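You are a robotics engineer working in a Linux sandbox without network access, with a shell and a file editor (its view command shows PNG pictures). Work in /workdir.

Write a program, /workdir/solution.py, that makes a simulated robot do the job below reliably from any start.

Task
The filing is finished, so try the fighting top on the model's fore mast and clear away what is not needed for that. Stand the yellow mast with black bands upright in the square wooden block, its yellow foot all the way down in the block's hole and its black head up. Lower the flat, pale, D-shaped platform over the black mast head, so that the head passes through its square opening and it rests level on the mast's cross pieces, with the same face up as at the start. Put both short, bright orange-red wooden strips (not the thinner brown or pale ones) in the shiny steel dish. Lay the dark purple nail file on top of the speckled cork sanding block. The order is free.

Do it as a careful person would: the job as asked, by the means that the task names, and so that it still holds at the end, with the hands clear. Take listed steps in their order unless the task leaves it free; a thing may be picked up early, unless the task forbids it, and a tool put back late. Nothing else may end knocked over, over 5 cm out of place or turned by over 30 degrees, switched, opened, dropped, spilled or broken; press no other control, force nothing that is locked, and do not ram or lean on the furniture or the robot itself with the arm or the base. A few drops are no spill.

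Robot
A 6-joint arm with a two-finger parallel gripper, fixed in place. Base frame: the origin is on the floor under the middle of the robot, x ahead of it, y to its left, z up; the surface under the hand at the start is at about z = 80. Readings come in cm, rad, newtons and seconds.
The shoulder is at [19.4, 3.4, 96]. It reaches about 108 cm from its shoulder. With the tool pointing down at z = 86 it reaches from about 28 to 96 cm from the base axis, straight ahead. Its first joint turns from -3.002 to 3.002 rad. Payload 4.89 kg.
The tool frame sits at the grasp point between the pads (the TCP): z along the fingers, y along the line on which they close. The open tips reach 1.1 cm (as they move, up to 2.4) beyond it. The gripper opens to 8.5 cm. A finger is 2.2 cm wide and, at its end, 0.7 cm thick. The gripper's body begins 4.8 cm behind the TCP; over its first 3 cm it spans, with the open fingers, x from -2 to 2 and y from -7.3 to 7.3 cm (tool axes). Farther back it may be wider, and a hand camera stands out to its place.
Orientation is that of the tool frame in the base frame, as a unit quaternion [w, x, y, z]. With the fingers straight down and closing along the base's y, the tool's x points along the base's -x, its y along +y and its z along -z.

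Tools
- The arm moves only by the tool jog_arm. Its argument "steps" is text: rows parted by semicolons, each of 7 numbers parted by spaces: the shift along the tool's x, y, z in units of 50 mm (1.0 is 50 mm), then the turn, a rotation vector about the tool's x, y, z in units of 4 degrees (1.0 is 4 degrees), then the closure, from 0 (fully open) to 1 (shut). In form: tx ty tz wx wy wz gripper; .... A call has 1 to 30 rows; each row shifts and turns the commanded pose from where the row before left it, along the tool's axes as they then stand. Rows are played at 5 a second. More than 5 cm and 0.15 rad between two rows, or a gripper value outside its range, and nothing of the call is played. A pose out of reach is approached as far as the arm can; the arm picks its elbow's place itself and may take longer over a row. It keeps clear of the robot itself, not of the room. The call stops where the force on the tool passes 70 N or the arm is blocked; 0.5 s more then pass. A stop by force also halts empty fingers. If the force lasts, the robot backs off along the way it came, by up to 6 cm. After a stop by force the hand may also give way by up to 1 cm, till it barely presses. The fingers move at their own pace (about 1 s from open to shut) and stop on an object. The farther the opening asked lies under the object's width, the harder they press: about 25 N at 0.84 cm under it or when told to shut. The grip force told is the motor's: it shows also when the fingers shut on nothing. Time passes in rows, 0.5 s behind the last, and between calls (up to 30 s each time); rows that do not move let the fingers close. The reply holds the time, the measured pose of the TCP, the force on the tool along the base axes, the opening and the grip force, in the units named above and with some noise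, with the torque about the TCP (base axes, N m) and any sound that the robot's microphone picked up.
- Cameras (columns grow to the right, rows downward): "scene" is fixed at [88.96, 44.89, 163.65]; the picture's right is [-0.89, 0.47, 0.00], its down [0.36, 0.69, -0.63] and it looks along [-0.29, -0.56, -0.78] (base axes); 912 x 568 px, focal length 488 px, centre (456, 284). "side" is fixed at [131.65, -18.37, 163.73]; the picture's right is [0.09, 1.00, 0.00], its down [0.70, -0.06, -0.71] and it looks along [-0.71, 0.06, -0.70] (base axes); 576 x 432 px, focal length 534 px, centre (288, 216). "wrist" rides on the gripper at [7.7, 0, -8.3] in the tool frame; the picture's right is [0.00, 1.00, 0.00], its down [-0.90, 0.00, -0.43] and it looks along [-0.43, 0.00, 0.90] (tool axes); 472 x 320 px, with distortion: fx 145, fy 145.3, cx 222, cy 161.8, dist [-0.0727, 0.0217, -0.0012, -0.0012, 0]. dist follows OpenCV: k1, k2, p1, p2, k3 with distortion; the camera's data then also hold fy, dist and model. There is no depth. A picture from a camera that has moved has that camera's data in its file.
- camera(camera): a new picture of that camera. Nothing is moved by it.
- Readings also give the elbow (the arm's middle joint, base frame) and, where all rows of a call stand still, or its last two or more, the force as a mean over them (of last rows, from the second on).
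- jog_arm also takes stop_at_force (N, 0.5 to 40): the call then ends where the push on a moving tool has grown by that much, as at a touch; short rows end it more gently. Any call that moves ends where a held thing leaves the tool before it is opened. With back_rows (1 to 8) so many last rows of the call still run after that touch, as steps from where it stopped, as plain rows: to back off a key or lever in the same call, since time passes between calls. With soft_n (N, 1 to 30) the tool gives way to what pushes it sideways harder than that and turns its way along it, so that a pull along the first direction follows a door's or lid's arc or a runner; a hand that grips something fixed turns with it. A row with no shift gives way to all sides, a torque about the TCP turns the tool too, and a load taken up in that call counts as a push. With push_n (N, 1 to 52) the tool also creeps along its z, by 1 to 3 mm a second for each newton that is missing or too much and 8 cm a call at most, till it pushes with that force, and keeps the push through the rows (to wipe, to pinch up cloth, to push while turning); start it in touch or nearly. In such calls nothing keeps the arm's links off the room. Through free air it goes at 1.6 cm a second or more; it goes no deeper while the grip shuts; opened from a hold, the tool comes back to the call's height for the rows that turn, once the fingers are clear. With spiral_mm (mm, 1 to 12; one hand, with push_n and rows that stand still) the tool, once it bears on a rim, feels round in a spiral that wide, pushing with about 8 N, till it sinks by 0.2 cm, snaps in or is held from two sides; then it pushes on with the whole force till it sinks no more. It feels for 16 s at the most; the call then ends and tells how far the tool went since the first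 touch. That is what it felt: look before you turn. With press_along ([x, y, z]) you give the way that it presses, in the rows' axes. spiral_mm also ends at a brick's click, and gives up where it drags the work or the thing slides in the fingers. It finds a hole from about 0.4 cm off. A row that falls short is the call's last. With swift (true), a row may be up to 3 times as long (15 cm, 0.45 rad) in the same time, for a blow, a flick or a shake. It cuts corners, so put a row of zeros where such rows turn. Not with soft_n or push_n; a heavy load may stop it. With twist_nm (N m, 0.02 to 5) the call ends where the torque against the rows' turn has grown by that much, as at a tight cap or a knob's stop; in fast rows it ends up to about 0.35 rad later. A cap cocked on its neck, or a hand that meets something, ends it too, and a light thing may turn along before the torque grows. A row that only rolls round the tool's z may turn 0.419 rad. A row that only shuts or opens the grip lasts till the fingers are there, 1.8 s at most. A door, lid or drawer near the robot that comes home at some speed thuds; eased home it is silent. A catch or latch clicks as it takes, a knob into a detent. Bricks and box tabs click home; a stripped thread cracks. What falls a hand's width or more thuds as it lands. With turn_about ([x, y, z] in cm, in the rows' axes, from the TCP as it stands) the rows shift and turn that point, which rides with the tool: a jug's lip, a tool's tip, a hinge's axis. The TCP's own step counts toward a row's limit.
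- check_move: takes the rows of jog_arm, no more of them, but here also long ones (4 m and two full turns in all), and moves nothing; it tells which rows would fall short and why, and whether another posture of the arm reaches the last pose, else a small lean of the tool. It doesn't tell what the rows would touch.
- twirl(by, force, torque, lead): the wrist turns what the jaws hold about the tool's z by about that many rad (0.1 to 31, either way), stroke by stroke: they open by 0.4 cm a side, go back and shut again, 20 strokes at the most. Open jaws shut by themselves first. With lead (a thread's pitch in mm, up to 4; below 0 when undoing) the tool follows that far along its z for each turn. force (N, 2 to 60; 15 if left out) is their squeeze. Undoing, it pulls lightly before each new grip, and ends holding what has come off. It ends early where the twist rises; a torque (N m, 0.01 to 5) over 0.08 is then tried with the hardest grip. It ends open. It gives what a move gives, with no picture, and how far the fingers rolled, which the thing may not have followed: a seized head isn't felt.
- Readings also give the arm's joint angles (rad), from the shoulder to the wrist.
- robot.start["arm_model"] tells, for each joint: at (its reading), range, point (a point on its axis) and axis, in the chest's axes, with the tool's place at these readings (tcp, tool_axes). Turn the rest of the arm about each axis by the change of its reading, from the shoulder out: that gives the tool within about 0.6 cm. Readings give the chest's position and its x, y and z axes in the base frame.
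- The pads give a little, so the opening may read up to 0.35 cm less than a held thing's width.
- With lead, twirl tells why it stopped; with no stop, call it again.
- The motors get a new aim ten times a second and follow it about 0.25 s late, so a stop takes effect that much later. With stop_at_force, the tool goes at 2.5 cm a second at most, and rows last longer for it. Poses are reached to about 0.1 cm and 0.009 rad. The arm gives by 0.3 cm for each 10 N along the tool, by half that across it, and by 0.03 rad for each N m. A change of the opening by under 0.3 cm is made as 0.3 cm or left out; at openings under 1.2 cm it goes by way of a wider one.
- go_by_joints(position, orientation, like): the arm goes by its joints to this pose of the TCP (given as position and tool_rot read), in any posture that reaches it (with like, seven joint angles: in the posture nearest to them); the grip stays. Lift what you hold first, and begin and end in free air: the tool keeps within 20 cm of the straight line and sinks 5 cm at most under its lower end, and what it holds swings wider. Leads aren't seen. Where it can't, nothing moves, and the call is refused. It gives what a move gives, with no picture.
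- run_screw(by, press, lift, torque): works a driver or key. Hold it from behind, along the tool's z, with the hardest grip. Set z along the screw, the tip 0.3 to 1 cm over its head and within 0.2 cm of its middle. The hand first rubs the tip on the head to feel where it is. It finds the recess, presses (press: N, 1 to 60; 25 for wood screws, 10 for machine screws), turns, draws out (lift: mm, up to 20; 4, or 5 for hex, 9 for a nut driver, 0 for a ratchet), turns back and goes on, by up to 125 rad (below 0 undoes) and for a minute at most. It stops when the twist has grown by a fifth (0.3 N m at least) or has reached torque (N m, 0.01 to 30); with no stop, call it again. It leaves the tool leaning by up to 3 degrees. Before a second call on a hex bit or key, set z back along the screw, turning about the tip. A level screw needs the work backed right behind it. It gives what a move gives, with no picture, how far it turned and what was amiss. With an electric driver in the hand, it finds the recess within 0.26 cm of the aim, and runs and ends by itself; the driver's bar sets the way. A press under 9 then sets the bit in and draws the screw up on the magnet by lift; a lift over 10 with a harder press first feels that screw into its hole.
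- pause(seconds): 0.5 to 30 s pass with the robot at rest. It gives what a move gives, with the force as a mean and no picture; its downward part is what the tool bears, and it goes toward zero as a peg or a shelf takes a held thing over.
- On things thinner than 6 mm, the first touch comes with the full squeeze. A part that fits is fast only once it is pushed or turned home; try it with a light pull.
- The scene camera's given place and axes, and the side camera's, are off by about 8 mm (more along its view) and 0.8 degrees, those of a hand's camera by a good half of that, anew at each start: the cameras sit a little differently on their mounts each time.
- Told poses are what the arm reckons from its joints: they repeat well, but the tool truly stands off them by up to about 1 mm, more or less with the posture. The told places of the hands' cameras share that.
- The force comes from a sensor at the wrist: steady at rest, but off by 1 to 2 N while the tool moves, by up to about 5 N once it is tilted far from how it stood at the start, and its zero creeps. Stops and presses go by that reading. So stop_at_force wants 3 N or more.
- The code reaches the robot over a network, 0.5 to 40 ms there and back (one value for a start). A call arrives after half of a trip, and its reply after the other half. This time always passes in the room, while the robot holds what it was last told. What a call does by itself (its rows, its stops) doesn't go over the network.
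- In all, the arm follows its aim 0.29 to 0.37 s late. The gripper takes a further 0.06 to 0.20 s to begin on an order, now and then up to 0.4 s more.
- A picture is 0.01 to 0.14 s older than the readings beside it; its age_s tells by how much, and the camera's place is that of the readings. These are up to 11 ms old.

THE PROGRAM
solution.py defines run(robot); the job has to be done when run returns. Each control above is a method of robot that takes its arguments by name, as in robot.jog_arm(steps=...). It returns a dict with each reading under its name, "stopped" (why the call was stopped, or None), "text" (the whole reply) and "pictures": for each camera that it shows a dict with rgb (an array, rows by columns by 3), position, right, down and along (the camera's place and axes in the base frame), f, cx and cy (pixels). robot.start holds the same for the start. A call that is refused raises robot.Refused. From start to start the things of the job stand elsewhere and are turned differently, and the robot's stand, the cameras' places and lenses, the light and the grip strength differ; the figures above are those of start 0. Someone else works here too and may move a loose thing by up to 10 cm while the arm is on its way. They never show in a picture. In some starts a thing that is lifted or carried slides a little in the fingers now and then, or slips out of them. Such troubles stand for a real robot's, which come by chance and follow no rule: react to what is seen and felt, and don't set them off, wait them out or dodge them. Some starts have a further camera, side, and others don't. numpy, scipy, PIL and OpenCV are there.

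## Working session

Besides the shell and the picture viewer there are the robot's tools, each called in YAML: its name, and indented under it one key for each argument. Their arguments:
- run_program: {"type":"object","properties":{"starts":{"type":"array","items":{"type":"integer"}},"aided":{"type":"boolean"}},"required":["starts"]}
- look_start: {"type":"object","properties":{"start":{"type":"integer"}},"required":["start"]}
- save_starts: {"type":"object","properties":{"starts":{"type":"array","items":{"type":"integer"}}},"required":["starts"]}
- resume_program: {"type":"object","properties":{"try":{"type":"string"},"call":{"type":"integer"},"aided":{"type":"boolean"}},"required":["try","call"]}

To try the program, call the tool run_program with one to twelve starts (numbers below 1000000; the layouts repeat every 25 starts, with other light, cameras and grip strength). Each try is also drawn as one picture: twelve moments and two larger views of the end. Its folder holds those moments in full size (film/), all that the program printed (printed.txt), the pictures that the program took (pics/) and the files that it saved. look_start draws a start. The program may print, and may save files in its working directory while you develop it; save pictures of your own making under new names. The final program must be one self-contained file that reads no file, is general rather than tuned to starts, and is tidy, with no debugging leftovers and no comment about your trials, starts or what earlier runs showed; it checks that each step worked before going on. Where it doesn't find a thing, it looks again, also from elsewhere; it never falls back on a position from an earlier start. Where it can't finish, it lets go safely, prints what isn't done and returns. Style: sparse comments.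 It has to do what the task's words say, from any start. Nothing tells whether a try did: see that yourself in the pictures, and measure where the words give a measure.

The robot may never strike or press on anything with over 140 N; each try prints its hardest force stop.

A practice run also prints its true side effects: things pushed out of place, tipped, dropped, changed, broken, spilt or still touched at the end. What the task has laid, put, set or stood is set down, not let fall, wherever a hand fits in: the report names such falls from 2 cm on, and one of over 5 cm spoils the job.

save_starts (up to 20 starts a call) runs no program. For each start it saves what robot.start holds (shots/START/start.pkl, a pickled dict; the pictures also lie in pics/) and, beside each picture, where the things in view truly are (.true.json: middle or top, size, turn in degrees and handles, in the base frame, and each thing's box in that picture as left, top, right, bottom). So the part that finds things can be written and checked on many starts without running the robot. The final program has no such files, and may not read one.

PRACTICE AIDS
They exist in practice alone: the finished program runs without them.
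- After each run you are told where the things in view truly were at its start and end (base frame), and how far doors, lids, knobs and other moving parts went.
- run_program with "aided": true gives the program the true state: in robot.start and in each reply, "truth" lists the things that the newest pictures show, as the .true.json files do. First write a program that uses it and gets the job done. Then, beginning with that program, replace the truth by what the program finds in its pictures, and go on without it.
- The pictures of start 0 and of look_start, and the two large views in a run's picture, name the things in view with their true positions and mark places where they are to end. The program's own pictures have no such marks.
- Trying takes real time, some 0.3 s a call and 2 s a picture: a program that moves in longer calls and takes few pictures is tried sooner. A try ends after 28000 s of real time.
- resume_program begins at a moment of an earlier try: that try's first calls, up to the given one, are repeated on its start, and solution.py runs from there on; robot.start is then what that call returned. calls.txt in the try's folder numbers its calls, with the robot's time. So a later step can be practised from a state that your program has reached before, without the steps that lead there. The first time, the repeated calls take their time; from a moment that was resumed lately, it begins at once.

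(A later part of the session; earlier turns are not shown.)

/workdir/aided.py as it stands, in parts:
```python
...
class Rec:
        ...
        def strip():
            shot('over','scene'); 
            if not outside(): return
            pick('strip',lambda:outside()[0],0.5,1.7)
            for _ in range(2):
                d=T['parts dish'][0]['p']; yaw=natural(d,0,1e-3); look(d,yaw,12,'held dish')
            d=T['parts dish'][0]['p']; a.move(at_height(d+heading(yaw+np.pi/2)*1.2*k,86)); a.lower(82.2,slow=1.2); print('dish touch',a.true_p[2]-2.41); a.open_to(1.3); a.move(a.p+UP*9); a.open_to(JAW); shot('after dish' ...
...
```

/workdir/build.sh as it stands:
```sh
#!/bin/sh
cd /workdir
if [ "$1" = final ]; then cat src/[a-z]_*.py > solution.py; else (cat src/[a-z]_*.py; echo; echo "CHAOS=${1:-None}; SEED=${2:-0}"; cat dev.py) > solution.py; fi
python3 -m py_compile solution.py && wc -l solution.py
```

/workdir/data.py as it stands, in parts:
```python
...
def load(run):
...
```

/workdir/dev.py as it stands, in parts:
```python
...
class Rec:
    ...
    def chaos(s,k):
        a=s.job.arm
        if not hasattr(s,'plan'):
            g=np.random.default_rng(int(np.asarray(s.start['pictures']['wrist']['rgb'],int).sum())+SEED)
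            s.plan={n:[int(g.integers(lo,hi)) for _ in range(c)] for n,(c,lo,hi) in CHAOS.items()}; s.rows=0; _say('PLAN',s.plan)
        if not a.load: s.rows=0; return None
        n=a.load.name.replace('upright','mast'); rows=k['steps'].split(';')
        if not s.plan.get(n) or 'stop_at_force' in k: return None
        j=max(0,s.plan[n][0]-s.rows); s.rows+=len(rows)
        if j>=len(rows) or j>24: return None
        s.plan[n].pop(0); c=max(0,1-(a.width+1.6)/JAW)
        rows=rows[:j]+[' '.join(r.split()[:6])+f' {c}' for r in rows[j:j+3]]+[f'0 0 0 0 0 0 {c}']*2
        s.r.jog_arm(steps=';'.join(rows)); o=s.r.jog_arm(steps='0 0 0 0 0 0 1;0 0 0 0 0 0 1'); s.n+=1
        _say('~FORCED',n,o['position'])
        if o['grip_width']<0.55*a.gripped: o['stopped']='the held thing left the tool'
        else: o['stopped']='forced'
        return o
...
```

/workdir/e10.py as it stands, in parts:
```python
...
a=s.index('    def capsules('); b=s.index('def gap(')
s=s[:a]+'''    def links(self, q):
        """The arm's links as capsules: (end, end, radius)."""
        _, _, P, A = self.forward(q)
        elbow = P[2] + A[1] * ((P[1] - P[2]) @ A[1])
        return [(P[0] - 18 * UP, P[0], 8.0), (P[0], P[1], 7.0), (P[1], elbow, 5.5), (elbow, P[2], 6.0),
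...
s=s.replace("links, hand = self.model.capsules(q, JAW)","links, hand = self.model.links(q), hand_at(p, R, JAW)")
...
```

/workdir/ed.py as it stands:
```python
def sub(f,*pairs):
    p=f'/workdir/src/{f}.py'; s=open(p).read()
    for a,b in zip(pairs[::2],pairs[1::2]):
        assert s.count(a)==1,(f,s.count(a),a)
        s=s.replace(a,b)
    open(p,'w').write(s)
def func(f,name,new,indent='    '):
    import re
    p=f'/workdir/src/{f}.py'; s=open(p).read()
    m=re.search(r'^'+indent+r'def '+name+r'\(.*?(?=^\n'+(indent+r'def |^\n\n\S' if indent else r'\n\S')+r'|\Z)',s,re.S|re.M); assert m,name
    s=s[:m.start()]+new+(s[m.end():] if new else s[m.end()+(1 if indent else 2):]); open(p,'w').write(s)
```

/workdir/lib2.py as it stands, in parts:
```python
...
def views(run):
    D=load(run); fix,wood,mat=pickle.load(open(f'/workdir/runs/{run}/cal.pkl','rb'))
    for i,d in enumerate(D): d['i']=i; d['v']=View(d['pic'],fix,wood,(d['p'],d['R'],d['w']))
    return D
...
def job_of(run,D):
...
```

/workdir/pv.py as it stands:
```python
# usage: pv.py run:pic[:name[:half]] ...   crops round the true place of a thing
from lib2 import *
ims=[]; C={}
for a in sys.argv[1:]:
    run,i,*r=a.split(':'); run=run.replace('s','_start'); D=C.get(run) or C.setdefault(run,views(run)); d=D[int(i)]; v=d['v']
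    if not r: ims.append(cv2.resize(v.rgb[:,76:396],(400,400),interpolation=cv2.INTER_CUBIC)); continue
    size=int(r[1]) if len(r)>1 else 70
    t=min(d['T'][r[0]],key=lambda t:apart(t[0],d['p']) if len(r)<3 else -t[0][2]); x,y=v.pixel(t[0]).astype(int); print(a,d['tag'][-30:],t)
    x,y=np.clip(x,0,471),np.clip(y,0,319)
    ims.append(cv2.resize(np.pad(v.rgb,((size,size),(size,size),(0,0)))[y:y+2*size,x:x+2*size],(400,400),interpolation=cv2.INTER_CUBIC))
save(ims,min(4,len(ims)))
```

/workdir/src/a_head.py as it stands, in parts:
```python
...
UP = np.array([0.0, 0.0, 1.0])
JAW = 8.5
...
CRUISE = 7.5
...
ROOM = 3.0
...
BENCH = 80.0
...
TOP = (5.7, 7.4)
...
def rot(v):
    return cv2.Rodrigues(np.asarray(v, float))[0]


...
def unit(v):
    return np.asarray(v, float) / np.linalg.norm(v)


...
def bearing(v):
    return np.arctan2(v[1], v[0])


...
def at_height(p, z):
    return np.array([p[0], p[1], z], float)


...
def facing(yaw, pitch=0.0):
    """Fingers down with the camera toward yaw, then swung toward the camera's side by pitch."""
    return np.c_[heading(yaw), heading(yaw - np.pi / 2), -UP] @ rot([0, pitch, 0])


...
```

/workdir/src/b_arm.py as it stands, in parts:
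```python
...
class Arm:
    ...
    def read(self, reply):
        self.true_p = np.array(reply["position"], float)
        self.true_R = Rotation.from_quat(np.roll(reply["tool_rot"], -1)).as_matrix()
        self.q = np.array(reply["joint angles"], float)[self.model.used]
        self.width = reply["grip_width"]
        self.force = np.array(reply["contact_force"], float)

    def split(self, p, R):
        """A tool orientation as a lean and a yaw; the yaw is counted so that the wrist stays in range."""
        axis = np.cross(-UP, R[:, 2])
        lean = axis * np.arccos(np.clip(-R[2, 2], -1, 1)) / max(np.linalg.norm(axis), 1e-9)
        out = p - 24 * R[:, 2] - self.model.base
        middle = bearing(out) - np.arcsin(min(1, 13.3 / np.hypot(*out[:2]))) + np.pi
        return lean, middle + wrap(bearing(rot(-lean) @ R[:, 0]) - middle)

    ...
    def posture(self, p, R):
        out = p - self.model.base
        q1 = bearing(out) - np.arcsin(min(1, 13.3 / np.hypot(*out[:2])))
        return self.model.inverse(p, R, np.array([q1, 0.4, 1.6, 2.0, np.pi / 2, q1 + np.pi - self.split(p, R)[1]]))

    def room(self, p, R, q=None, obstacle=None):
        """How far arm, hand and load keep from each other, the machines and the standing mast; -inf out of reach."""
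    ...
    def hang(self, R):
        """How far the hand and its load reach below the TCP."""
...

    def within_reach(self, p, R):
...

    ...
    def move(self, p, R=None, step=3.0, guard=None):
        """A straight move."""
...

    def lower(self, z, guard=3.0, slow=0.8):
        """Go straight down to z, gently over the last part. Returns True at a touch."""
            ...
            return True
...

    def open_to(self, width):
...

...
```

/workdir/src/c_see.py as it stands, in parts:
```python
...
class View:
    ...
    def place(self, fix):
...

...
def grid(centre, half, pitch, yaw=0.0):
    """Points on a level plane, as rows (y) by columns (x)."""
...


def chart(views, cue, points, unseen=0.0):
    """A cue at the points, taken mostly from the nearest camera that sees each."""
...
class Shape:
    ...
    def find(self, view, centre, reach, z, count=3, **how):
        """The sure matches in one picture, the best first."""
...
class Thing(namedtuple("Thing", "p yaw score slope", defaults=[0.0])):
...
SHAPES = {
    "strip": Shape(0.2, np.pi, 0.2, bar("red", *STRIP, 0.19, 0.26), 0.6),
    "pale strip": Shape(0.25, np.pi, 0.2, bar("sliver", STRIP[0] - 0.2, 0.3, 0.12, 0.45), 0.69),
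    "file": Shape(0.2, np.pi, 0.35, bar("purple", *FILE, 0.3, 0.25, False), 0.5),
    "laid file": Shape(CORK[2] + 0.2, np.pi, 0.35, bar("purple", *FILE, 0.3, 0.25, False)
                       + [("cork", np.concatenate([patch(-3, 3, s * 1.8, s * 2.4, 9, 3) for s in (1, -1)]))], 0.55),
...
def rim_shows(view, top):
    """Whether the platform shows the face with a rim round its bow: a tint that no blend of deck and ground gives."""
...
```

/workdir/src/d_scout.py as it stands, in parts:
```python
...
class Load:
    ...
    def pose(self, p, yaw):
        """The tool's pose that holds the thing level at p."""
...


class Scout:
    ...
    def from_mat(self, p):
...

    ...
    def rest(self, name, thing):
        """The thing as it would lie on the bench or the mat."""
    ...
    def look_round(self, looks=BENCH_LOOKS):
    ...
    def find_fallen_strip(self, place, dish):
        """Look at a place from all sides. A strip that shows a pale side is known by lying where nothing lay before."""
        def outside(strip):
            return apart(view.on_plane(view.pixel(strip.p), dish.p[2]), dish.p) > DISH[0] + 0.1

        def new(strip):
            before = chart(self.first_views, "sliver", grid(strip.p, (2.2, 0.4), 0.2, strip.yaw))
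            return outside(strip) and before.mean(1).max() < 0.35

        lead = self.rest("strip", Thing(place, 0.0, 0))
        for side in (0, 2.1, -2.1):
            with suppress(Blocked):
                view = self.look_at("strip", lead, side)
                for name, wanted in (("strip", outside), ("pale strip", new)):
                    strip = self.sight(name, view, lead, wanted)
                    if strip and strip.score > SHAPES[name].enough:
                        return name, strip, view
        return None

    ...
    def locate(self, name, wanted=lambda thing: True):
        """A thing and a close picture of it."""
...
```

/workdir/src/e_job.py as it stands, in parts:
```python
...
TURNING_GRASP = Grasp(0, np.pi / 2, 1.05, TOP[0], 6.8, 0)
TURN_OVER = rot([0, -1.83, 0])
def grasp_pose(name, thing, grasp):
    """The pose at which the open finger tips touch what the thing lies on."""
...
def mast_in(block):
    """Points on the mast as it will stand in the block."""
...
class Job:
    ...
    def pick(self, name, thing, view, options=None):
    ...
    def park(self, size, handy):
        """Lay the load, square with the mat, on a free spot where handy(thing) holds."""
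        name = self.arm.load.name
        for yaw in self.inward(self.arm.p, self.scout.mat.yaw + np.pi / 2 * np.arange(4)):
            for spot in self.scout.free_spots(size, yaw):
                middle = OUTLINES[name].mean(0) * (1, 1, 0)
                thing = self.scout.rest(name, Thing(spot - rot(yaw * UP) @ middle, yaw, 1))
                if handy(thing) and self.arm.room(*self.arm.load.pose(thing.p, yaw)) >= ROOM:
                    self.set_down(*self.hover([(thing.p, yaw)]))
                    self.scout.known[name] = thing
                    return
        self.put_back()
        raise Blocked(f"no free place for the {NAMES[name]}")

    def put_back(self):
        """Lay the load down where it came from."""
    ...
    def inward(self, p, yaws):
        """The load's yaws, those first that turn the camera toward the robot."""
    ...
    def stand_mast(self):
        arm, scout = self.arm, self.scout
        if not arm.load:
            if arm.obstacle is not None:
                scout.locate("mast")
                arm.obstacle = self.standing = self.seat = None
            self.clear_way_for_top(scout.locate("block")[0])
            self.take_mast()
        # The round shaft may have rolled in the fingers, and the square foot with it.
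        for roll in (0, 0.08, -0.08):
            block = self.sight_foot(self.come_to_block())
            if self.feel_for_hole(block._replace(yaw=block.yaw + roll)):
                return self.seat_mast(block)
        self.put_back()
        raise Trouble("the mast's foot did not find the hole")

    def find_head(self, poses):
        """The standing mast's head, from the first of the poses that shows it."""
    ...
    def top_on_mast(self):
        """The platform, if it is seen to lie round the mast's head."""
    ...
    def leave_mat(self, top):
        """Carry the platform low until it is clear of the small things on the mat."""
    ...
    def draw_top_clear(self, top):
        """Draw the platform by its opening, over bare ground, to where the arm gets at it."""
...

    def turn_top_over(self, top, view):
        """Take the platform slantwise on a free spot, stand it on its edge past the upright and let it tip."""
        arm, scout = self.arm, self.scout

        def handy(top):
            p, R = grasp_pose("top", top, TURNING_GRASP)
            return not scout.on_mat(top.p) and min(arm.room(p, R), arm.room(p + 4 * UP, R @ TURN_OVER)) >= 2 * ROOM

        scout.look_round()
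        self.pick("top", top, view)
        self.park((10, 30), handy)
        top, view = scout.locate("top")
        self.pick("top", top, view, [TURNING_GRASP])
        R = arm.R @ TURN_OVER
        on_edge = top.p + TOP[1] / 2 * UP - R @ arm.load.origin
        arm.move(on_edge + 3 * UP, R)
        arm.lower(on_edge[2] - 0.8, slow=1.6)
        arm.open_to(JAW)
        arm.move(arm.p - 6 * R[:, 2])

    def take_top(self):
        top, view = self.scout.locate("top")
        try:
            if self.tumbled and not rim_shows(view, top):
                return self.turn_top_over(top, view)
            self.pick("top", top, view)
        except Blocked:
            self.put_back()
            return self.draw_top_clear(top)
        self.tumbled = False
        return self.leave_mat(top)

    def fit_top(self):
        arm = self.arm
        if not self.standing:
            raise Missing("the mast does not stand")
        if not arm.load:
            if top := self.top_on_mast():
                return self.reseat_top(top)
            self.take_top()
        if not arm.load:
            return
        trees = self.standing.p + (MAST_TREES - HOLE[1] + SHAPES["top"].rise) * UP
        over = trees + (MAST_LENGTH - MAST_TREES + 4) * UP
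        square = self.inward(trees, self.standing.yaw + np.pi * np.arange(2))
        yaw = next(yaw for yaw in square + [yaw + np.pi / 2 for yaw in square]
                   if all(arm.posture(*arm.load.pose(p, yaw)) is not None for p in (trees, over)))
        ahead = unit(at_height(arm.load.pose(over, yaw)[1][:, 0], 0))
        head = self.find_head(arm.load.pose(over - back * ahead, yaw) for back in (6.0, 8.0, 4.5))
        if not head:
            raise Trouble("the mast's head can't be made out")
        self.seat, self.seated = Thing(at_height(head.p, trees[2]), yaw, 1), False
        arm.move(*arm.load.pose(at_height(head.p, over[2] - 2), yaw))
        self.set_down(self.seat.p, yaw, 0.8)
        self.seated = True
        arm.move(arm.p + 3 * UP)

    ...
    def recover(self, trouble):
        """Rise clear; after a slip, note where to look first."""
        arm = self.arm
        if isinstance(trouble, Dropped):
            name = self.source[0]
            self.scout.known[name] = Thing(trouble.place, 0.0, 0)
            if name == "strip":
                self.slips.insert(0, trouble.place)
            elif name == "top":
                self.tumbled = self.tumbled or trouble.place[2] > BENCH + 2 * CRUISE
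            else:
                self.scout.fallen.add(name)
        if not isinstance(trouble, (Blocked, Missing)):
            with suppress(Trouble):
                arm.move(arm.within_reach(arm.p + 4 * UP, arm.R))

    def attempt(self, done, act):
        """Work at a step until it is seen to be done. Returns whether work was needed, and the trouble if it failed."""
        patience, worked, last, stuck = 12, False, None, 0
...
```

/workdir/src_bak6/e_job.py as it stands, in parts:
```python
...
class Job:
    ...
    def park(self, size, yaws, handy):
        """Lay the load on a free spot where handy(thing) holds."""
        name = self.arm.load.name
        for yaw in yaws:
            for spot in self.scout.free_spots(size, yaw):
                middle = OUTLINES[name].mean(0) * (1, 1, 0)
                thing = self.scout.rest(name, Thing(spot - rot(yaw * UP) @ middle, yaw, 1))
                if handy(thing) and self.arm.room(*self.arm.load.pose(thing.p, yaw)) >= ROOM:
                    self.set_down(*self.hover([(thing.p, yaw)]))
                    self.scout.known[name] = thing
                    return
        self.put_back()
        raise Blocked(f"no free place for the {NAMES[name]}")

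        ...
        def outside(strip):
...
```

View /workdir/v/a.png

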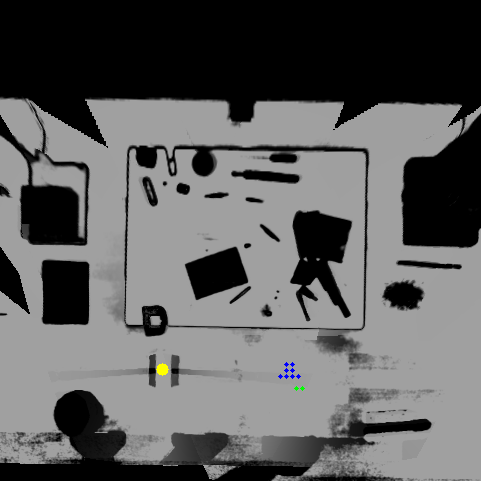

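```bash
cd /workdir && cat > t54.py <<'E'
from lib2 import *
run='022_start5'; D=views(run); job=job_of(run,D); s=job.scout; arm=job.arm
block=Thing(np.array([49.5,-28.3,84.2]),np.radians(-135),1); arm.obstacle=mast_in(block)
print(s.from_mat(block.p), s.from_mat(arm.model.base))
for k in range(8):
  yaw=s.mat.yaw+k*np.pi/4; print('k',k)
  for toward in (0,15,30,38):
    out=[]
    for along in range(-30,36,10):
        top=s.rest('top',Thing(s.mat.p+rot(s.mat.yaw*UP)@(along,toward,0),yaw,1)); p,R=grasp_pose('top',top,TURNING_GRASP)
        out.append('%5.0f/%-4.0f'%(arm.room(p, R), arm.room(p + 4 * UP, R @ TURN_OVER)))
    print(toward,''.join(out))
E
python3 -W ignore t54.py
```

```text
[-19.37  32.44] [-31.  83.]
k 0
0  -inf/7    -inf/3    -inf/-3   -inf/-4   -inf/1    -inf/7    -inf/-inf
15  -inf/2    -inf/-4   -inf/-0   -inf/-0   -inf/5    -inf/11   -inf/9   
30     5/3       4/-2      1/2      -4/10     -1/11   -inf/11   -inf/11  
38     3/5      -2/4      -0/4      -2/11      3/11      7/11   -inf/11  
k 1
0  -inf/4    -inf/9    -inf/6    -inf/-1   -inf/-4   -inf/-1   -inf/4   
15     2/11     -3/4    -inf/-3   -inf/-4   -inf/-3   -inf/2    -inf/9   
30     1/4      -3/-1      1/0       4/4    -inf/7    -inf/9    -inf/13  
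38    -2/8      -4/1       1/3       7/10      8/13   -inf/13   -inf/13  
k 2
0    -3/-4     -4/4    -inf/7    -inf/4    -inf/-1   -inf/-4   -inf/-inf
15    -4/7      -3/7       0/-0      0/-1   -inf/-3   -inf/-1   -inf/4   
30    -2/8      -1/1       0/-2      1/-4      2/-1   -inf/0    -inf/7   
38     1/7      -0/-1      1/0       2/-2      3/5       3/5    -inf/10  
k 3
0     1/-inf   -3/-inf   -2/-inf    4/-inf    7/-inf -inf/-inf -inf/-inf
15    -0/-1     -2/7       3/10      7/4       6/-1      4/1    -inf/-inf
30     1/6       0/2       5/-0      5/-1      4/-2      2/4       1/9   
38     4/5       2/-2      6/-4      4/-3      2/-2      1/4       1/11  
k 4
0  -inf/-inf -inf/-inf -inf/-inf -inf/-inf    2/-inf    8/-inf    3/-inf
15  -inf/-inf -inf/-inf -inf/-inf    3/-inf    8/-inf   13/-inf   10/-inf
30     3/-inf -inf/-inf -inf/-inf   12/1      13/5      12/8      11/-inf
38  -inf/-inf -inf/-inf -inf/-inf   13/0      12/7      11/12     10/14  
k 5
0     4/-inf   11/-inf    6/-inf    2/-inf   -3/-inf   -2/-inf    4/-inf
15    12/8       7/2       1/-2     -1/-inf   -4/-inf    2/-inf -inf/-inf
30     6/-1      1/0       0/1       7/7       9/11   -inf/-inf -inf/-inf
38    10/-4      3/-4      3/1      11/8      13/14   -inf/-inf -inf/-inf
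k 6
0    -3/4      -1/-2      5/-3      6/-inf   -1/-inf   -3/-inf -inf/-inf
15     5/-1      7/-3      6/2       2/7      -1/10     -4/-inf   -1/-inf
30     9/-2      1/-4     -2/2      -2/11      2/15     -1/16      4/-inf
38     9/-0      1/-1      1/5       1/13      4/16      6/16      8/-inf
k 7
0  -inf/4    -inf/-2   -inf/-3   -inf/2    -inf/6    -inf/-inf -inf/-inf
15    -4/-4      0/-3      4/-3      2/5      -3/11   -inf/13   -inf/7   
30     6/1       3/-2      1/3       2/10     -2/13     -1/13      4/13  
38     6/4      -1/0      -2/7      -2/13     -3/13     -1/13      6/14  
```

```bash
cd /workdir && sed -n 518,560p runs/022_start11/dbg.txt | grep -v "\.jog" | cut -c1-150; python3 -W ignore pv.py 022s11:110 022s11:111 022s11:112 022s11:116 022s11:110:cross:40 022s11:111:cross:40 022s11:112:cross:40 022s11:116:cross:40 >/dev/null
```

```text
= top_fitted  False
> fit_top  #334 t623
 = top_on_mast  None
  .pic 105
  ~MOVED top [ 61.9 -15.1  80.2] 15.0 0
 = inspect top ([ 61.78 -15.22  80.2 ] 14.6 s0.84 ERR [-0.14 -0.08] -0.4, )
 > pick top #336 t627
  = choose_grasp top Grasp[1.   3.14 0.7  7.4  8.15 2.9 ]
  > grip top #336 t627
    .pic 106
   = confirm top [ 61.82 -15.19  80.2 ] 14.3 s0.89 ERR [-0.1  -0.06] -0.7
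  .pic 107
  ~held top err [-0.11 -0.   -0.01] tilt 0 yaw 45.0
  .pic 108
  ~held top err [-0.1   0.05 -0.06] tilt 0 yaw 45.0
  .pic 109
  ~held top err [-0.12 -0.03 -0.08] tilt 0 yaw 45.0
 = find_head  None
!! fit_top Trouble the mast's head can't be made out
> fit_top  #354 t654
  .pic 110
  ~held top err [-0.16  0.01 -0.12] tilt 0 yaw 45.0
  .pic 111
  ~held top err [-0.11  0.03 -0.09] tilt 0 yaw 45.0
```

View /workdir/v/a.png

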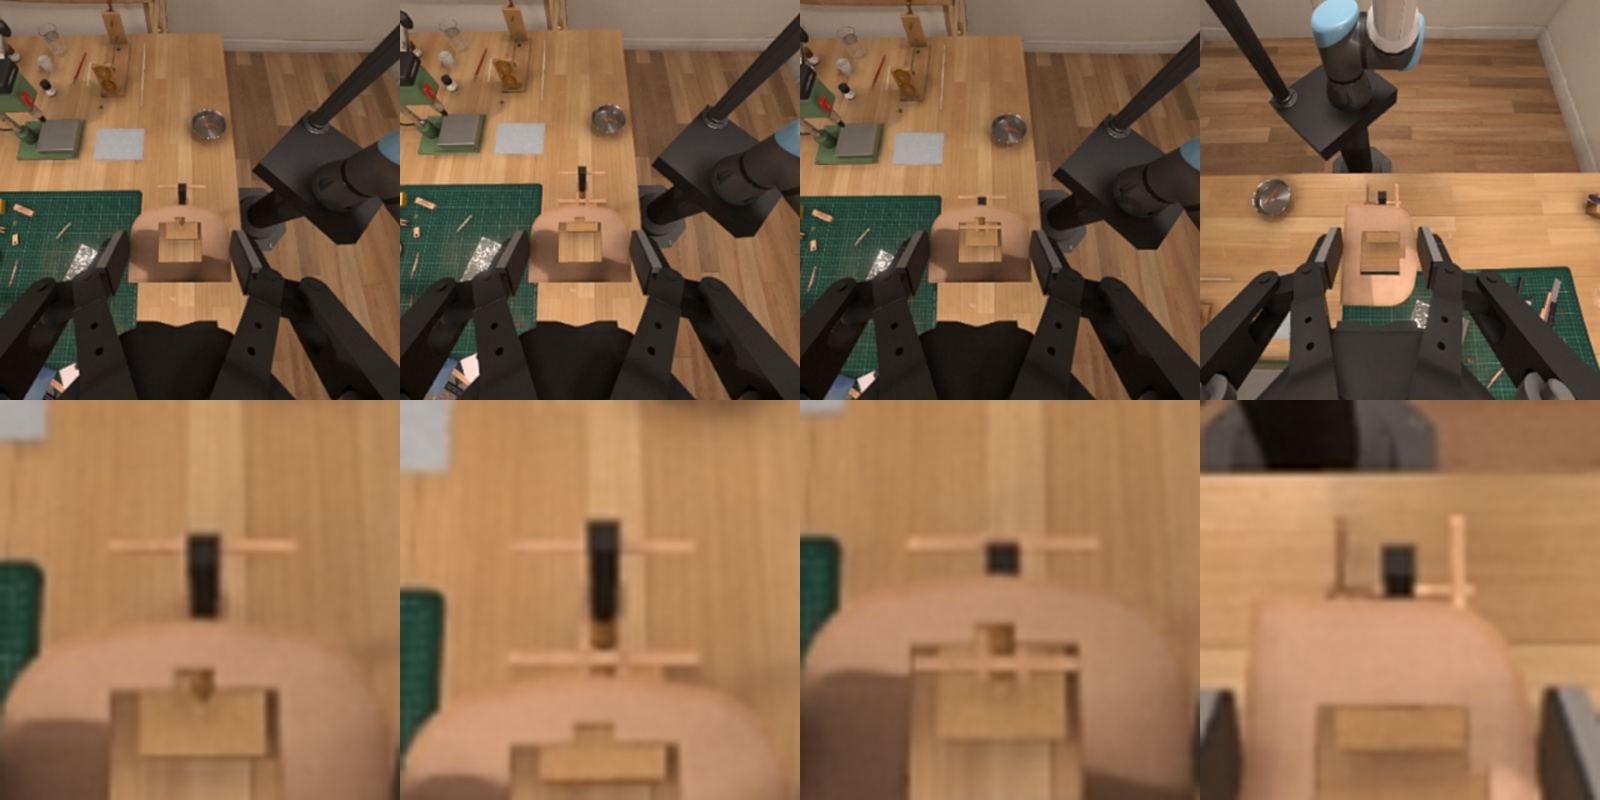

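```bash
cd /workdir && cat > t55.py <<'E'
from lib2 import *
run='022_start11'; D=views(run); job=job_of(run,D); s=job.scout; print(len(s.first_views))
for i in (21,22,23,26,27,28):
    v=D[i]['v']; lead=Thing(np.array([69.3,-45.7,80.55]),0,0)
    for f in SHAPES['pale strip'].find(v,lead.p,14,80.55,4,unseen=0.74):
        g=grid(f.p, (2.2, 0.4), 0.2, f.yaw)
        print(i,f.p,round(np.degrees(f.yaw)),round(f.score,2),chart(s.first_views,'sliver',g).mean(1).max(),chart(s.first_views,'red',g).mean(1).max())
E
python3 -W ignore t55.py
```

```text
8
21 [ 69.34 -46.33  80.55] 8 0.98 0.9384609 0.5013927
21 [ 80.6  -43.55  80.55] 141 0.74 0.0 0.0
22 [ 69.39 -46.21  80.55] 7 0.97 0.9913006 0.72972167
22 [ 73.53 -58.5   80.55] 111 0.69 0.9881463 0.007316626
23 [ 69.37 -46.3   80.55] 8 0.96 0.96134996 0.58451337
23 [ 70.52 -38.73  80.55] 27 0.71 0.28358558 0.0
26 [ 69.38 -46.33  80.55] 7 0.98 0.9228346 0.4847145
27 [ 69.38 -46.22  80.55] 7 0.98 0.98964655 0.72080755
27 [ 73.54 -58.54  80.55] 112 0.74 0.98993266 0.0077434382
28 [ 69.22 -46.3   80.55] 7 0.99 0.96915686 0.61527586
```

```bash
cd /workdir && cat > e15.py <<'E'
from ed import *
sub('d_scout','''        """Look at a place from all sides. A strip that shows a pale side is known by lying where nothing lay before."""''',
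'''        """Look at a place from all sides. A strip that shows a pale side is known by lying where no other sliver lay."""''',
'''            before = chart(self.first_views, "sliver", grid(strip.p, (2.2, 0.4), 0.2, strip.yaw))
            return outside(strip) and before.mean(1).max() < 0.35
''','''            sliver, red = (chart(self.first_views, cue, grid(strip.p, (2.2, 0.4), 0.2, strip.yaw)).mean(1).max()
                           for cue in ("sliver", "red"))
            return outside(strip) and (sliver < 0.35 or red > 0.25 * sliver)
''')
sub('e_job','''        """Lay the load, square with the mat, on a free spot where handy(thing) holds."""''','''        """Lay the load on a free spot where handy(thing) holds."""''',
'''        for yaw in self.inward(self.arm.p, self.scout.mat.yaw + np.pi / 2 * np.arange(4)):
''','''        square = self.inward(self.arm.p, self.scout.mat.yaw + np.pi / 2 * np.arange(4))
        for yaw in square + [yaw + np.pi / 4 for yaw in square]:
''',
'''            if arm.obstacle is not None:
                scout.locate("mast")
''','''            if arm.obstacle is not None:
                scout.fallen.add("mast")
                scout.locate("mast")
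''',
'''        if not arm.load:
            if top := self.top_on_mast():''','''        if self.tumbled:
            self.put_back()
        if not arm.load:
            if top := self.top_on_mast():''',
'''        ahead = unit(at_height(arm.load.pose(over, yaw)[1][:, 0], 0))
        head = self.find_head(arm.load.pose(over - back * ahead, yaw) for back in (6.0, 8.0, 4.5))
''','''        R = facing(bearing(arm.load.pose(over, yaw)[1][:, 0]))
        head = self.find_head((over + (arm.hang(R) - 0.6) * UP - back * R[:, 0], R) for back in (6.0, 8.0, 4.5))
''',
'''            with suppress(Trouble):
                arm.move(arm.within_reach(arm.p + 4 * UP, arm.R))
''','''            with suppress(Trouble):
                if not arm.load:
                    arm.open_to(max(arm.width, arm.gripped) + 0.9)
                arm.move(arm.within_reach(arm.p + 4 * UP, arm.R))
''')
func('e_job','turn_top_over','''    def turn_top_over(self):
        """Take the held platform anew, slantwise, on a free spot; stand it on its edge past the upright and let it tip."""
        arm = self.arm

        def handy(top):
            p, R = grasp_pose("top", top, TURNING_GRASP)
            return min(arm.room(p, R), arm.room(p + 4 * UP, R @ TURN_OVER)) >= ROOM + 2

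        self.park((9.5, 20), handy)
        top, view = self.scout.locate("top")
        self.pick("top", top, view, [TURNING_GRASP])
        R = arm.R @ TURN_OVER
        on_edge = top.p + TOP[1] / 2 * UP - R @ arm.load.origin
        arm.move(on_edge + 3 * UP, R)
        arm.lower(on_edge[2] - 0.8, slow=1.6)
        arm.open_to(JAW)
        arm.move(arm.p - 6 * R[:, 2])
''')
func('e_job','take_top','''    def take_top(self):
        top, view = self.scout.locate("top")
        self.tumbled = self.tumbled and not rim_shows(view, top)
        if self.tumbled:
            self.scout.look_round()
        try:
            self.pick("top", top, view)
        except Blocked:
            return self.draw_top_clear(top)
        return self.turn_top_over() if self.tumbled else self.leave_mat(top)
''')
E
python3 -W ignore e15.py; sed -n '/def take_top/,/def reseat_top/p' src/e_job.py
```

```text
    def take_top(self):
        top, view = self.scout.locate("top")
        self.tumbled = self.tumbled and not rim_shows(view, top)
        if self.tumbled:
            self.scout.look_round()
        try:
            self.pick("top", top, view)
        except Blocked:
            return self.draw_top_clear(top)
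        return self.turn_top_over() if self.tumbled else self.leave_mat(top)

    def fit_top(self):
        arm = self.arm
        if not self.standing:
            raise Missing("the mast does not stand")
        if self.tumbled:
            self.put_back()
        if not arm.load:
            if top := self.top_on_mast():
                return self.reseat_top(top)
            self.take_top()
        if not arm.load:
            return
        trees = self.standing.p + (MAST_TREES - HOLE[1] + SHAPES["top"].rise) * UP
        over = trees + (MAST_LENGTH - MAST_TREES + 4) * UP
        square = self.inward(trees, self.standing.yaw + np.pi * np.arange(2))
        yaw = next(yaw for yaw in square + [yaw + np.pi / 2 for yaw in square]
                   if all(arm.posture(*arm.load.pose(p, yaw)) is not None for p in (trees, over)))
        R = facing(bearing(arm.load.pose(over, yaw)[1][:, 0]))
        head = self.find_head((over + (arm.hang(R) - 0.6) * UP - back * R[:, 0], R) for back in (6.0, 8.0, 4.5))
        if not head:
            raise Trouble("the mast's head can't be made out")
        self.seat, self.seated = Thing(at_height(head.p, trees[2]), yaw, 1), False
        arm.move(*arm.load.pose(at_height(head.p, over[2] - 2), yaw))
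        self.set_down(self.seat.p, yaw, 0.8)
        self.seated = True
        arm.move(arm.p + 3 * UP)

    def reseat_top(self, top):
```

```bash
cd /workdir && cat > e16.py <<'E'
from ed import *
sub('e_job','''        yaw = next(yaw for yaw in square + [yaw + np.pi / 2 for yaw in square]
                   if all(arm.posture(*arm.load.pose(p, yaw)) is not None for p in (trees, over)))
''','''        yaw = max(square + [yaw + np.pi / 2 for yaw in square],
                  key=lambda yaw: all(arm.posture(*arm.load.pose(p, yaw)) is not None for p in (trees, over)))
''','''                self.tumbled = self.tumbled or trouble.place[2] > BENCH + 2 * CRUISE
''','''                self.tumbled = True
''','''                if not arm.load:
                    arm.open_to(max(arm.width, arm.gripped) + 0.9)
''','''                if arm.closure == 1 and not arm.load:
                    arm.open_to((arm.gripped if isinstance(trouble, Dropped) else arm.width) + 0.9)
''','''        """Rise clear; after a slip, note where to look first."""''','''        """Let go of what the fingers caught by chance and rise clear; after a slip, note where to look first."""''')
E
python3 -W ignore e16.py; ./build.sh "dict(top=(2,35,60))" 3
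```

```text
1737 solution.py
```

run_program:
  starts: [5,11]
  aided: true

```text
start 5: the program ran to its end; ended at 408 s after 225 calls; force stops 0; side effects: none; picture: runs/023_start5/film.png
truly, at the start (base frame, cm): fore mast middle [68.7, -4.8, 81.8], turned 45.0 degrees; mast block socket top [49.5, -28.3, 80.8], turned -135.0 degrees; fighting top middle [83.3, -27.1, 80.5], turned -131.0 degrees; mast crosstrees top [62.1, -11.5, 82.6], turned 45.0 degrees; notched trestletree middle [71.9, -52.2, 80.5], turned -84.0 degrees; parts dish top [27.6, -35.6, 81.0], turned 56.0 degrees; notched trestletree middle [71.1, -26.7, 80.5], turned 82.0 degrees; nail file middle [87.0, -23.5, 80.5], turned -57.0 degrees; sanding block middle [80.7, 20.0, 81.5], turned -139.0 degrees
truly, at the end (base frame, cm): fore mast middle [49.5, -28.3, 95.5], turned -135.0 degrees; mast block socket top [49.5, -28.3, 80.8], turned -135.0 degrees; fighting top middle [49.5, -28.1, 105.2], turned -135.0 degrees; mast crosstrees top [49.5, -28.3, 105.0], turned -135.0 degrees; notched trestletree middle [28.6, -34.7, 81.1], turned -60.0 degrees; parts dish top [27.6, -35.6, 81.0], turned 56.0 degrees; notched trestletree middle [26.7, -36.2, 81.1], turned 120.0 degrees; nail file middle [80.8, 20.3, 83.2], turned 40.0 degrees; sanding block middle [80.7, 20.0, 81.5], turned -139.0 degrees; mast holding block middle [49.5, -28.3, 82.1], turned -135.0 degrees; walnut batten middle [76.3, -28.5, 80.4], turned -174.0 degrees; empty zip bag middle [76.1, -36.5, 80.4], its own corners [[79.9, -29.6, 80.4], [67.7, -35.3, 80.4], [71.7, -43.7, 80.4], [83.8, -37.9, 80.4]], 100% lying open; drill switch middle [55.5, -70.0, 97.7], turned to -12.0 degrees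 (shut -12.0, open 12.0); steel parts dish middle [27.6, -35.6, 81.5], turned 56.0 degrees
truly, parts that move: drill switch turns from -12 (shut) to 12 (open) degrees: -12 at the start, -12 to -12 on the way, -12 at the end; drill quill slides from 0 (shut) to 30 (open) mm: -0 at the start, -0 to -0 on the way, -0 at the end; drill chuck turns from 0 (shut) to 360 (open) degrees: 0 at the start, 0 to 0 on the way, 0 at the end; serving bobbin slides from 0 (shut) to 130 (open) mm: 0 at the start, 0 to 0 on the way, 0 at the end
Done.

start 11: the program ran to its end; ended at 484 s after 260 calls; force stops 0; side effects: none; picture: runs/023_start11/film.png
truly, at the start (base frame, cm): fore mast middle [65.2, -1.3, 81.8], turned 45.0 degrees; mast block socket top [46.0, -24.7, 80.8], turned -135.0 degrees; fighting top middle [79.8, -23.5, 80.5], turned -131.0 degrees; mast crosstrees top [58.5, -7.9, 82.6], turned 45.0 degrees; notched trestletree middle [85.3, -38.2, 80.5], turned -120.0 degrees; parts dish top [19.0, -40.1, 81.0], turned -89.0 degrees; notched trestletree middle [69.5, -45.6, 80.5], turned 9.0 degrees; nail file middle [83.5, -20.0, 80.5], turned -57.0 degrees; sanding block middle [89.4, 23.8, 81.5], turned -160.0 degrees; mast holding block middle [46.0, -24.7, 82.1], turned -135.0 degrees; walnut batten middle [72.7, -25.0, 80.4], turned -174.0 degrees; pin vice middle [82.2, -12.7, 81.0], turned -67.0 degrees; glue tube cap middle [85.4, -11.7, 81.0], turned 174.0 degrees; glue tube middle [85.2, -13.6, 80.7], turned 174.0 degrees
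truly, at the end (base frame, cm): fore mast middle [46.0, -24.8, 95.5], turned -135.0 degrees; mast block socket top [46.0, -24.8, 80.8], turned -135.0 degrees; fighting top middle [45.8, -24.9, 105.2], turned 45.0 degrees; mast crosstrees top [46.0, -24.8, 105.0], turned -135.0 degrees; notched trestletree middle [17.9, -40.5, 81.1], turned 110.0 degrees; parts dish top [19.0, -40.1, 81.0], turned -89.0 degrees; notched trestletree middle [20.1, -39.6, 81.1], turned -70.0 degrees; nail file middle [89.4, 23.9, 83.2], turned -161.0 degrees; sanding block middle [89.4, 23.8, 81.5], turned -160.0 degrees; mast holding block middle [46.0, -24.8, 82.1], turned -135.0 degrees; walnut batten middle [72.7, -25.0, 80.4], turned -174.0 degrees; empty zip bag middle [72.6, -32.9, 80.4], its own corners [[76.4, -26.0, 80.4], [64.2, -31.8, 80.4], [68.1, -40.1, 80.4], [80.3, -34.4, 80.4]], 100% lying open; drill switch middle [51.9, -66.5, 97.7], turned to -12.0 degrees (shut -12.0, open 12.0)
truly, parts that move: drill switch turns from -12 (shut) to 12 (open) degrees: -12 at the start, -12 to -12 on the way, -12 at the end; drill quill slides from 0 (shut) to 30 (open) mm: -0 at the start, -0 to -0 on the way, -0 at the end; drill feed lever turns from 0 (shut) to 60 (open) degrees: -0 at the start, -0 to -0 on the way, -0 at the end; drill chuck turns from 0 (shut) to 360 (open) degrees: 0 at the start, 0 to 0 on the way, 0 at the end; serving lay shaft turns from 0 (shut) to 360 (open) degrees: -0 at the start, -0 to -0 on the way, -0 at the end; serving crank turns from 0 (shut) to 360 (open) degrees: -0 at the start, -0 to -0 on the way, -0 at the end; vice knob turns from 0 (shut) to 2160 (open) degrees: 0 at the start, 0 to 0 on the way, 0 at the end; serving bobbin slides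 from 0 (shut) to 130 (open) mm: 0 at the start, 0 to 0 on the way, 0 at the end
Done.
```

```bash
cd /workdir && N=12 python3 -W ignore notable.py 023 | cut -c1-130; python3 - <<'E'
s=open('/workdir/dev.py').read()
s=s.replace("""        j=max(0,s.plan[n][0]-s.rows); s.rows+=len(rows)
""","""        j=max(0,s.plan[n][0]-s.rows); s.rows+=len(rows)
        if s.plan[n][0]<0:
            p,R=a.p,a.R
            for r in rows:
                r=np.array(r.split(),float); p=p+R@r[:3]*5; R=R@rot(np.radians(r[3:6]*4))
            if p[2]<112 or len(rows)>=30: return None
            j=max(0,len(rows)+s.plan[n][0])
""")
s=s.replace("if j>=len(rows) or j>24: return None","if j>=len(rows) or j>25: return None")
open('/workdir/dev.py','w').write(s)
E
./build.sh "dict(top=(2,-7,-1))" 4
```

```text
023_start5 END t 408.1 calls 225 cpu 20 cal 0.012 probes 2 park 1 Fmax 4 low {'confcork': 0.66}
     #24 [grip strip] !! confirm Trouble the orange strip is not where it was
     #56 [sweep #51] = inspect strip None
     #119 [park #119] > park  #119 t218
     #178 [grip top] ~FORCED top [54.09, -32.33, 116.56]
     #180 [grip top] !! find_head Dropped it slipped out of the fingers
     #183 [put_back #183] > put_back  #183 t335
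     #184 [put_back #183] ~MOVED top [ 62.3 -36.   80.5] -164.0 0
     #198 ~held top err [ 0.04 -0.01  0.08] tilt 40 yaw -135.0
023_start11 END t 484.1 calls 260 cpu 20 cal 0.011 probes 1 park 1 Fmax 4 low {'inspstrip': 0.74, 'confcork': 0.73}
     #32 [grip strip] !! clear_strip Dropped it slipped out of the fingers
     #36 [grip strip] ~MOVED strip [ 81.8 -37.7  80.5] -129.0 0
     #58 [set_down #51] ~MOVED strip [ 17.9 -40.5  81.1] 110.0 0
     #62 [sweep #59] !! inspect Blocked no room for the arm
     #75 [grip strip] !! pick Dropped it slipped out of the fingers
     #101 [set_down #94] ~MOVED strip [ 20.1 -39.6  81.1] -70.0 0
     #126 [set_down #119] ~MOVED file [89.4 23.9 83.2] -161.0 0
     #142 [park #142] > park  #142 t264
     #198 [grip top] !! find_head Dropped it slipped out of the fingers
     #201 [put_back #201] > put_back  #201 t375
     #203 [put_back #201] ~MOVED top [ 55.3 -21.5  80.2] 102.0 0
     #217 ~held top err [-0.07 -0.01  0.04] tilt 40 yaw 45.0
1743 solution.py
```

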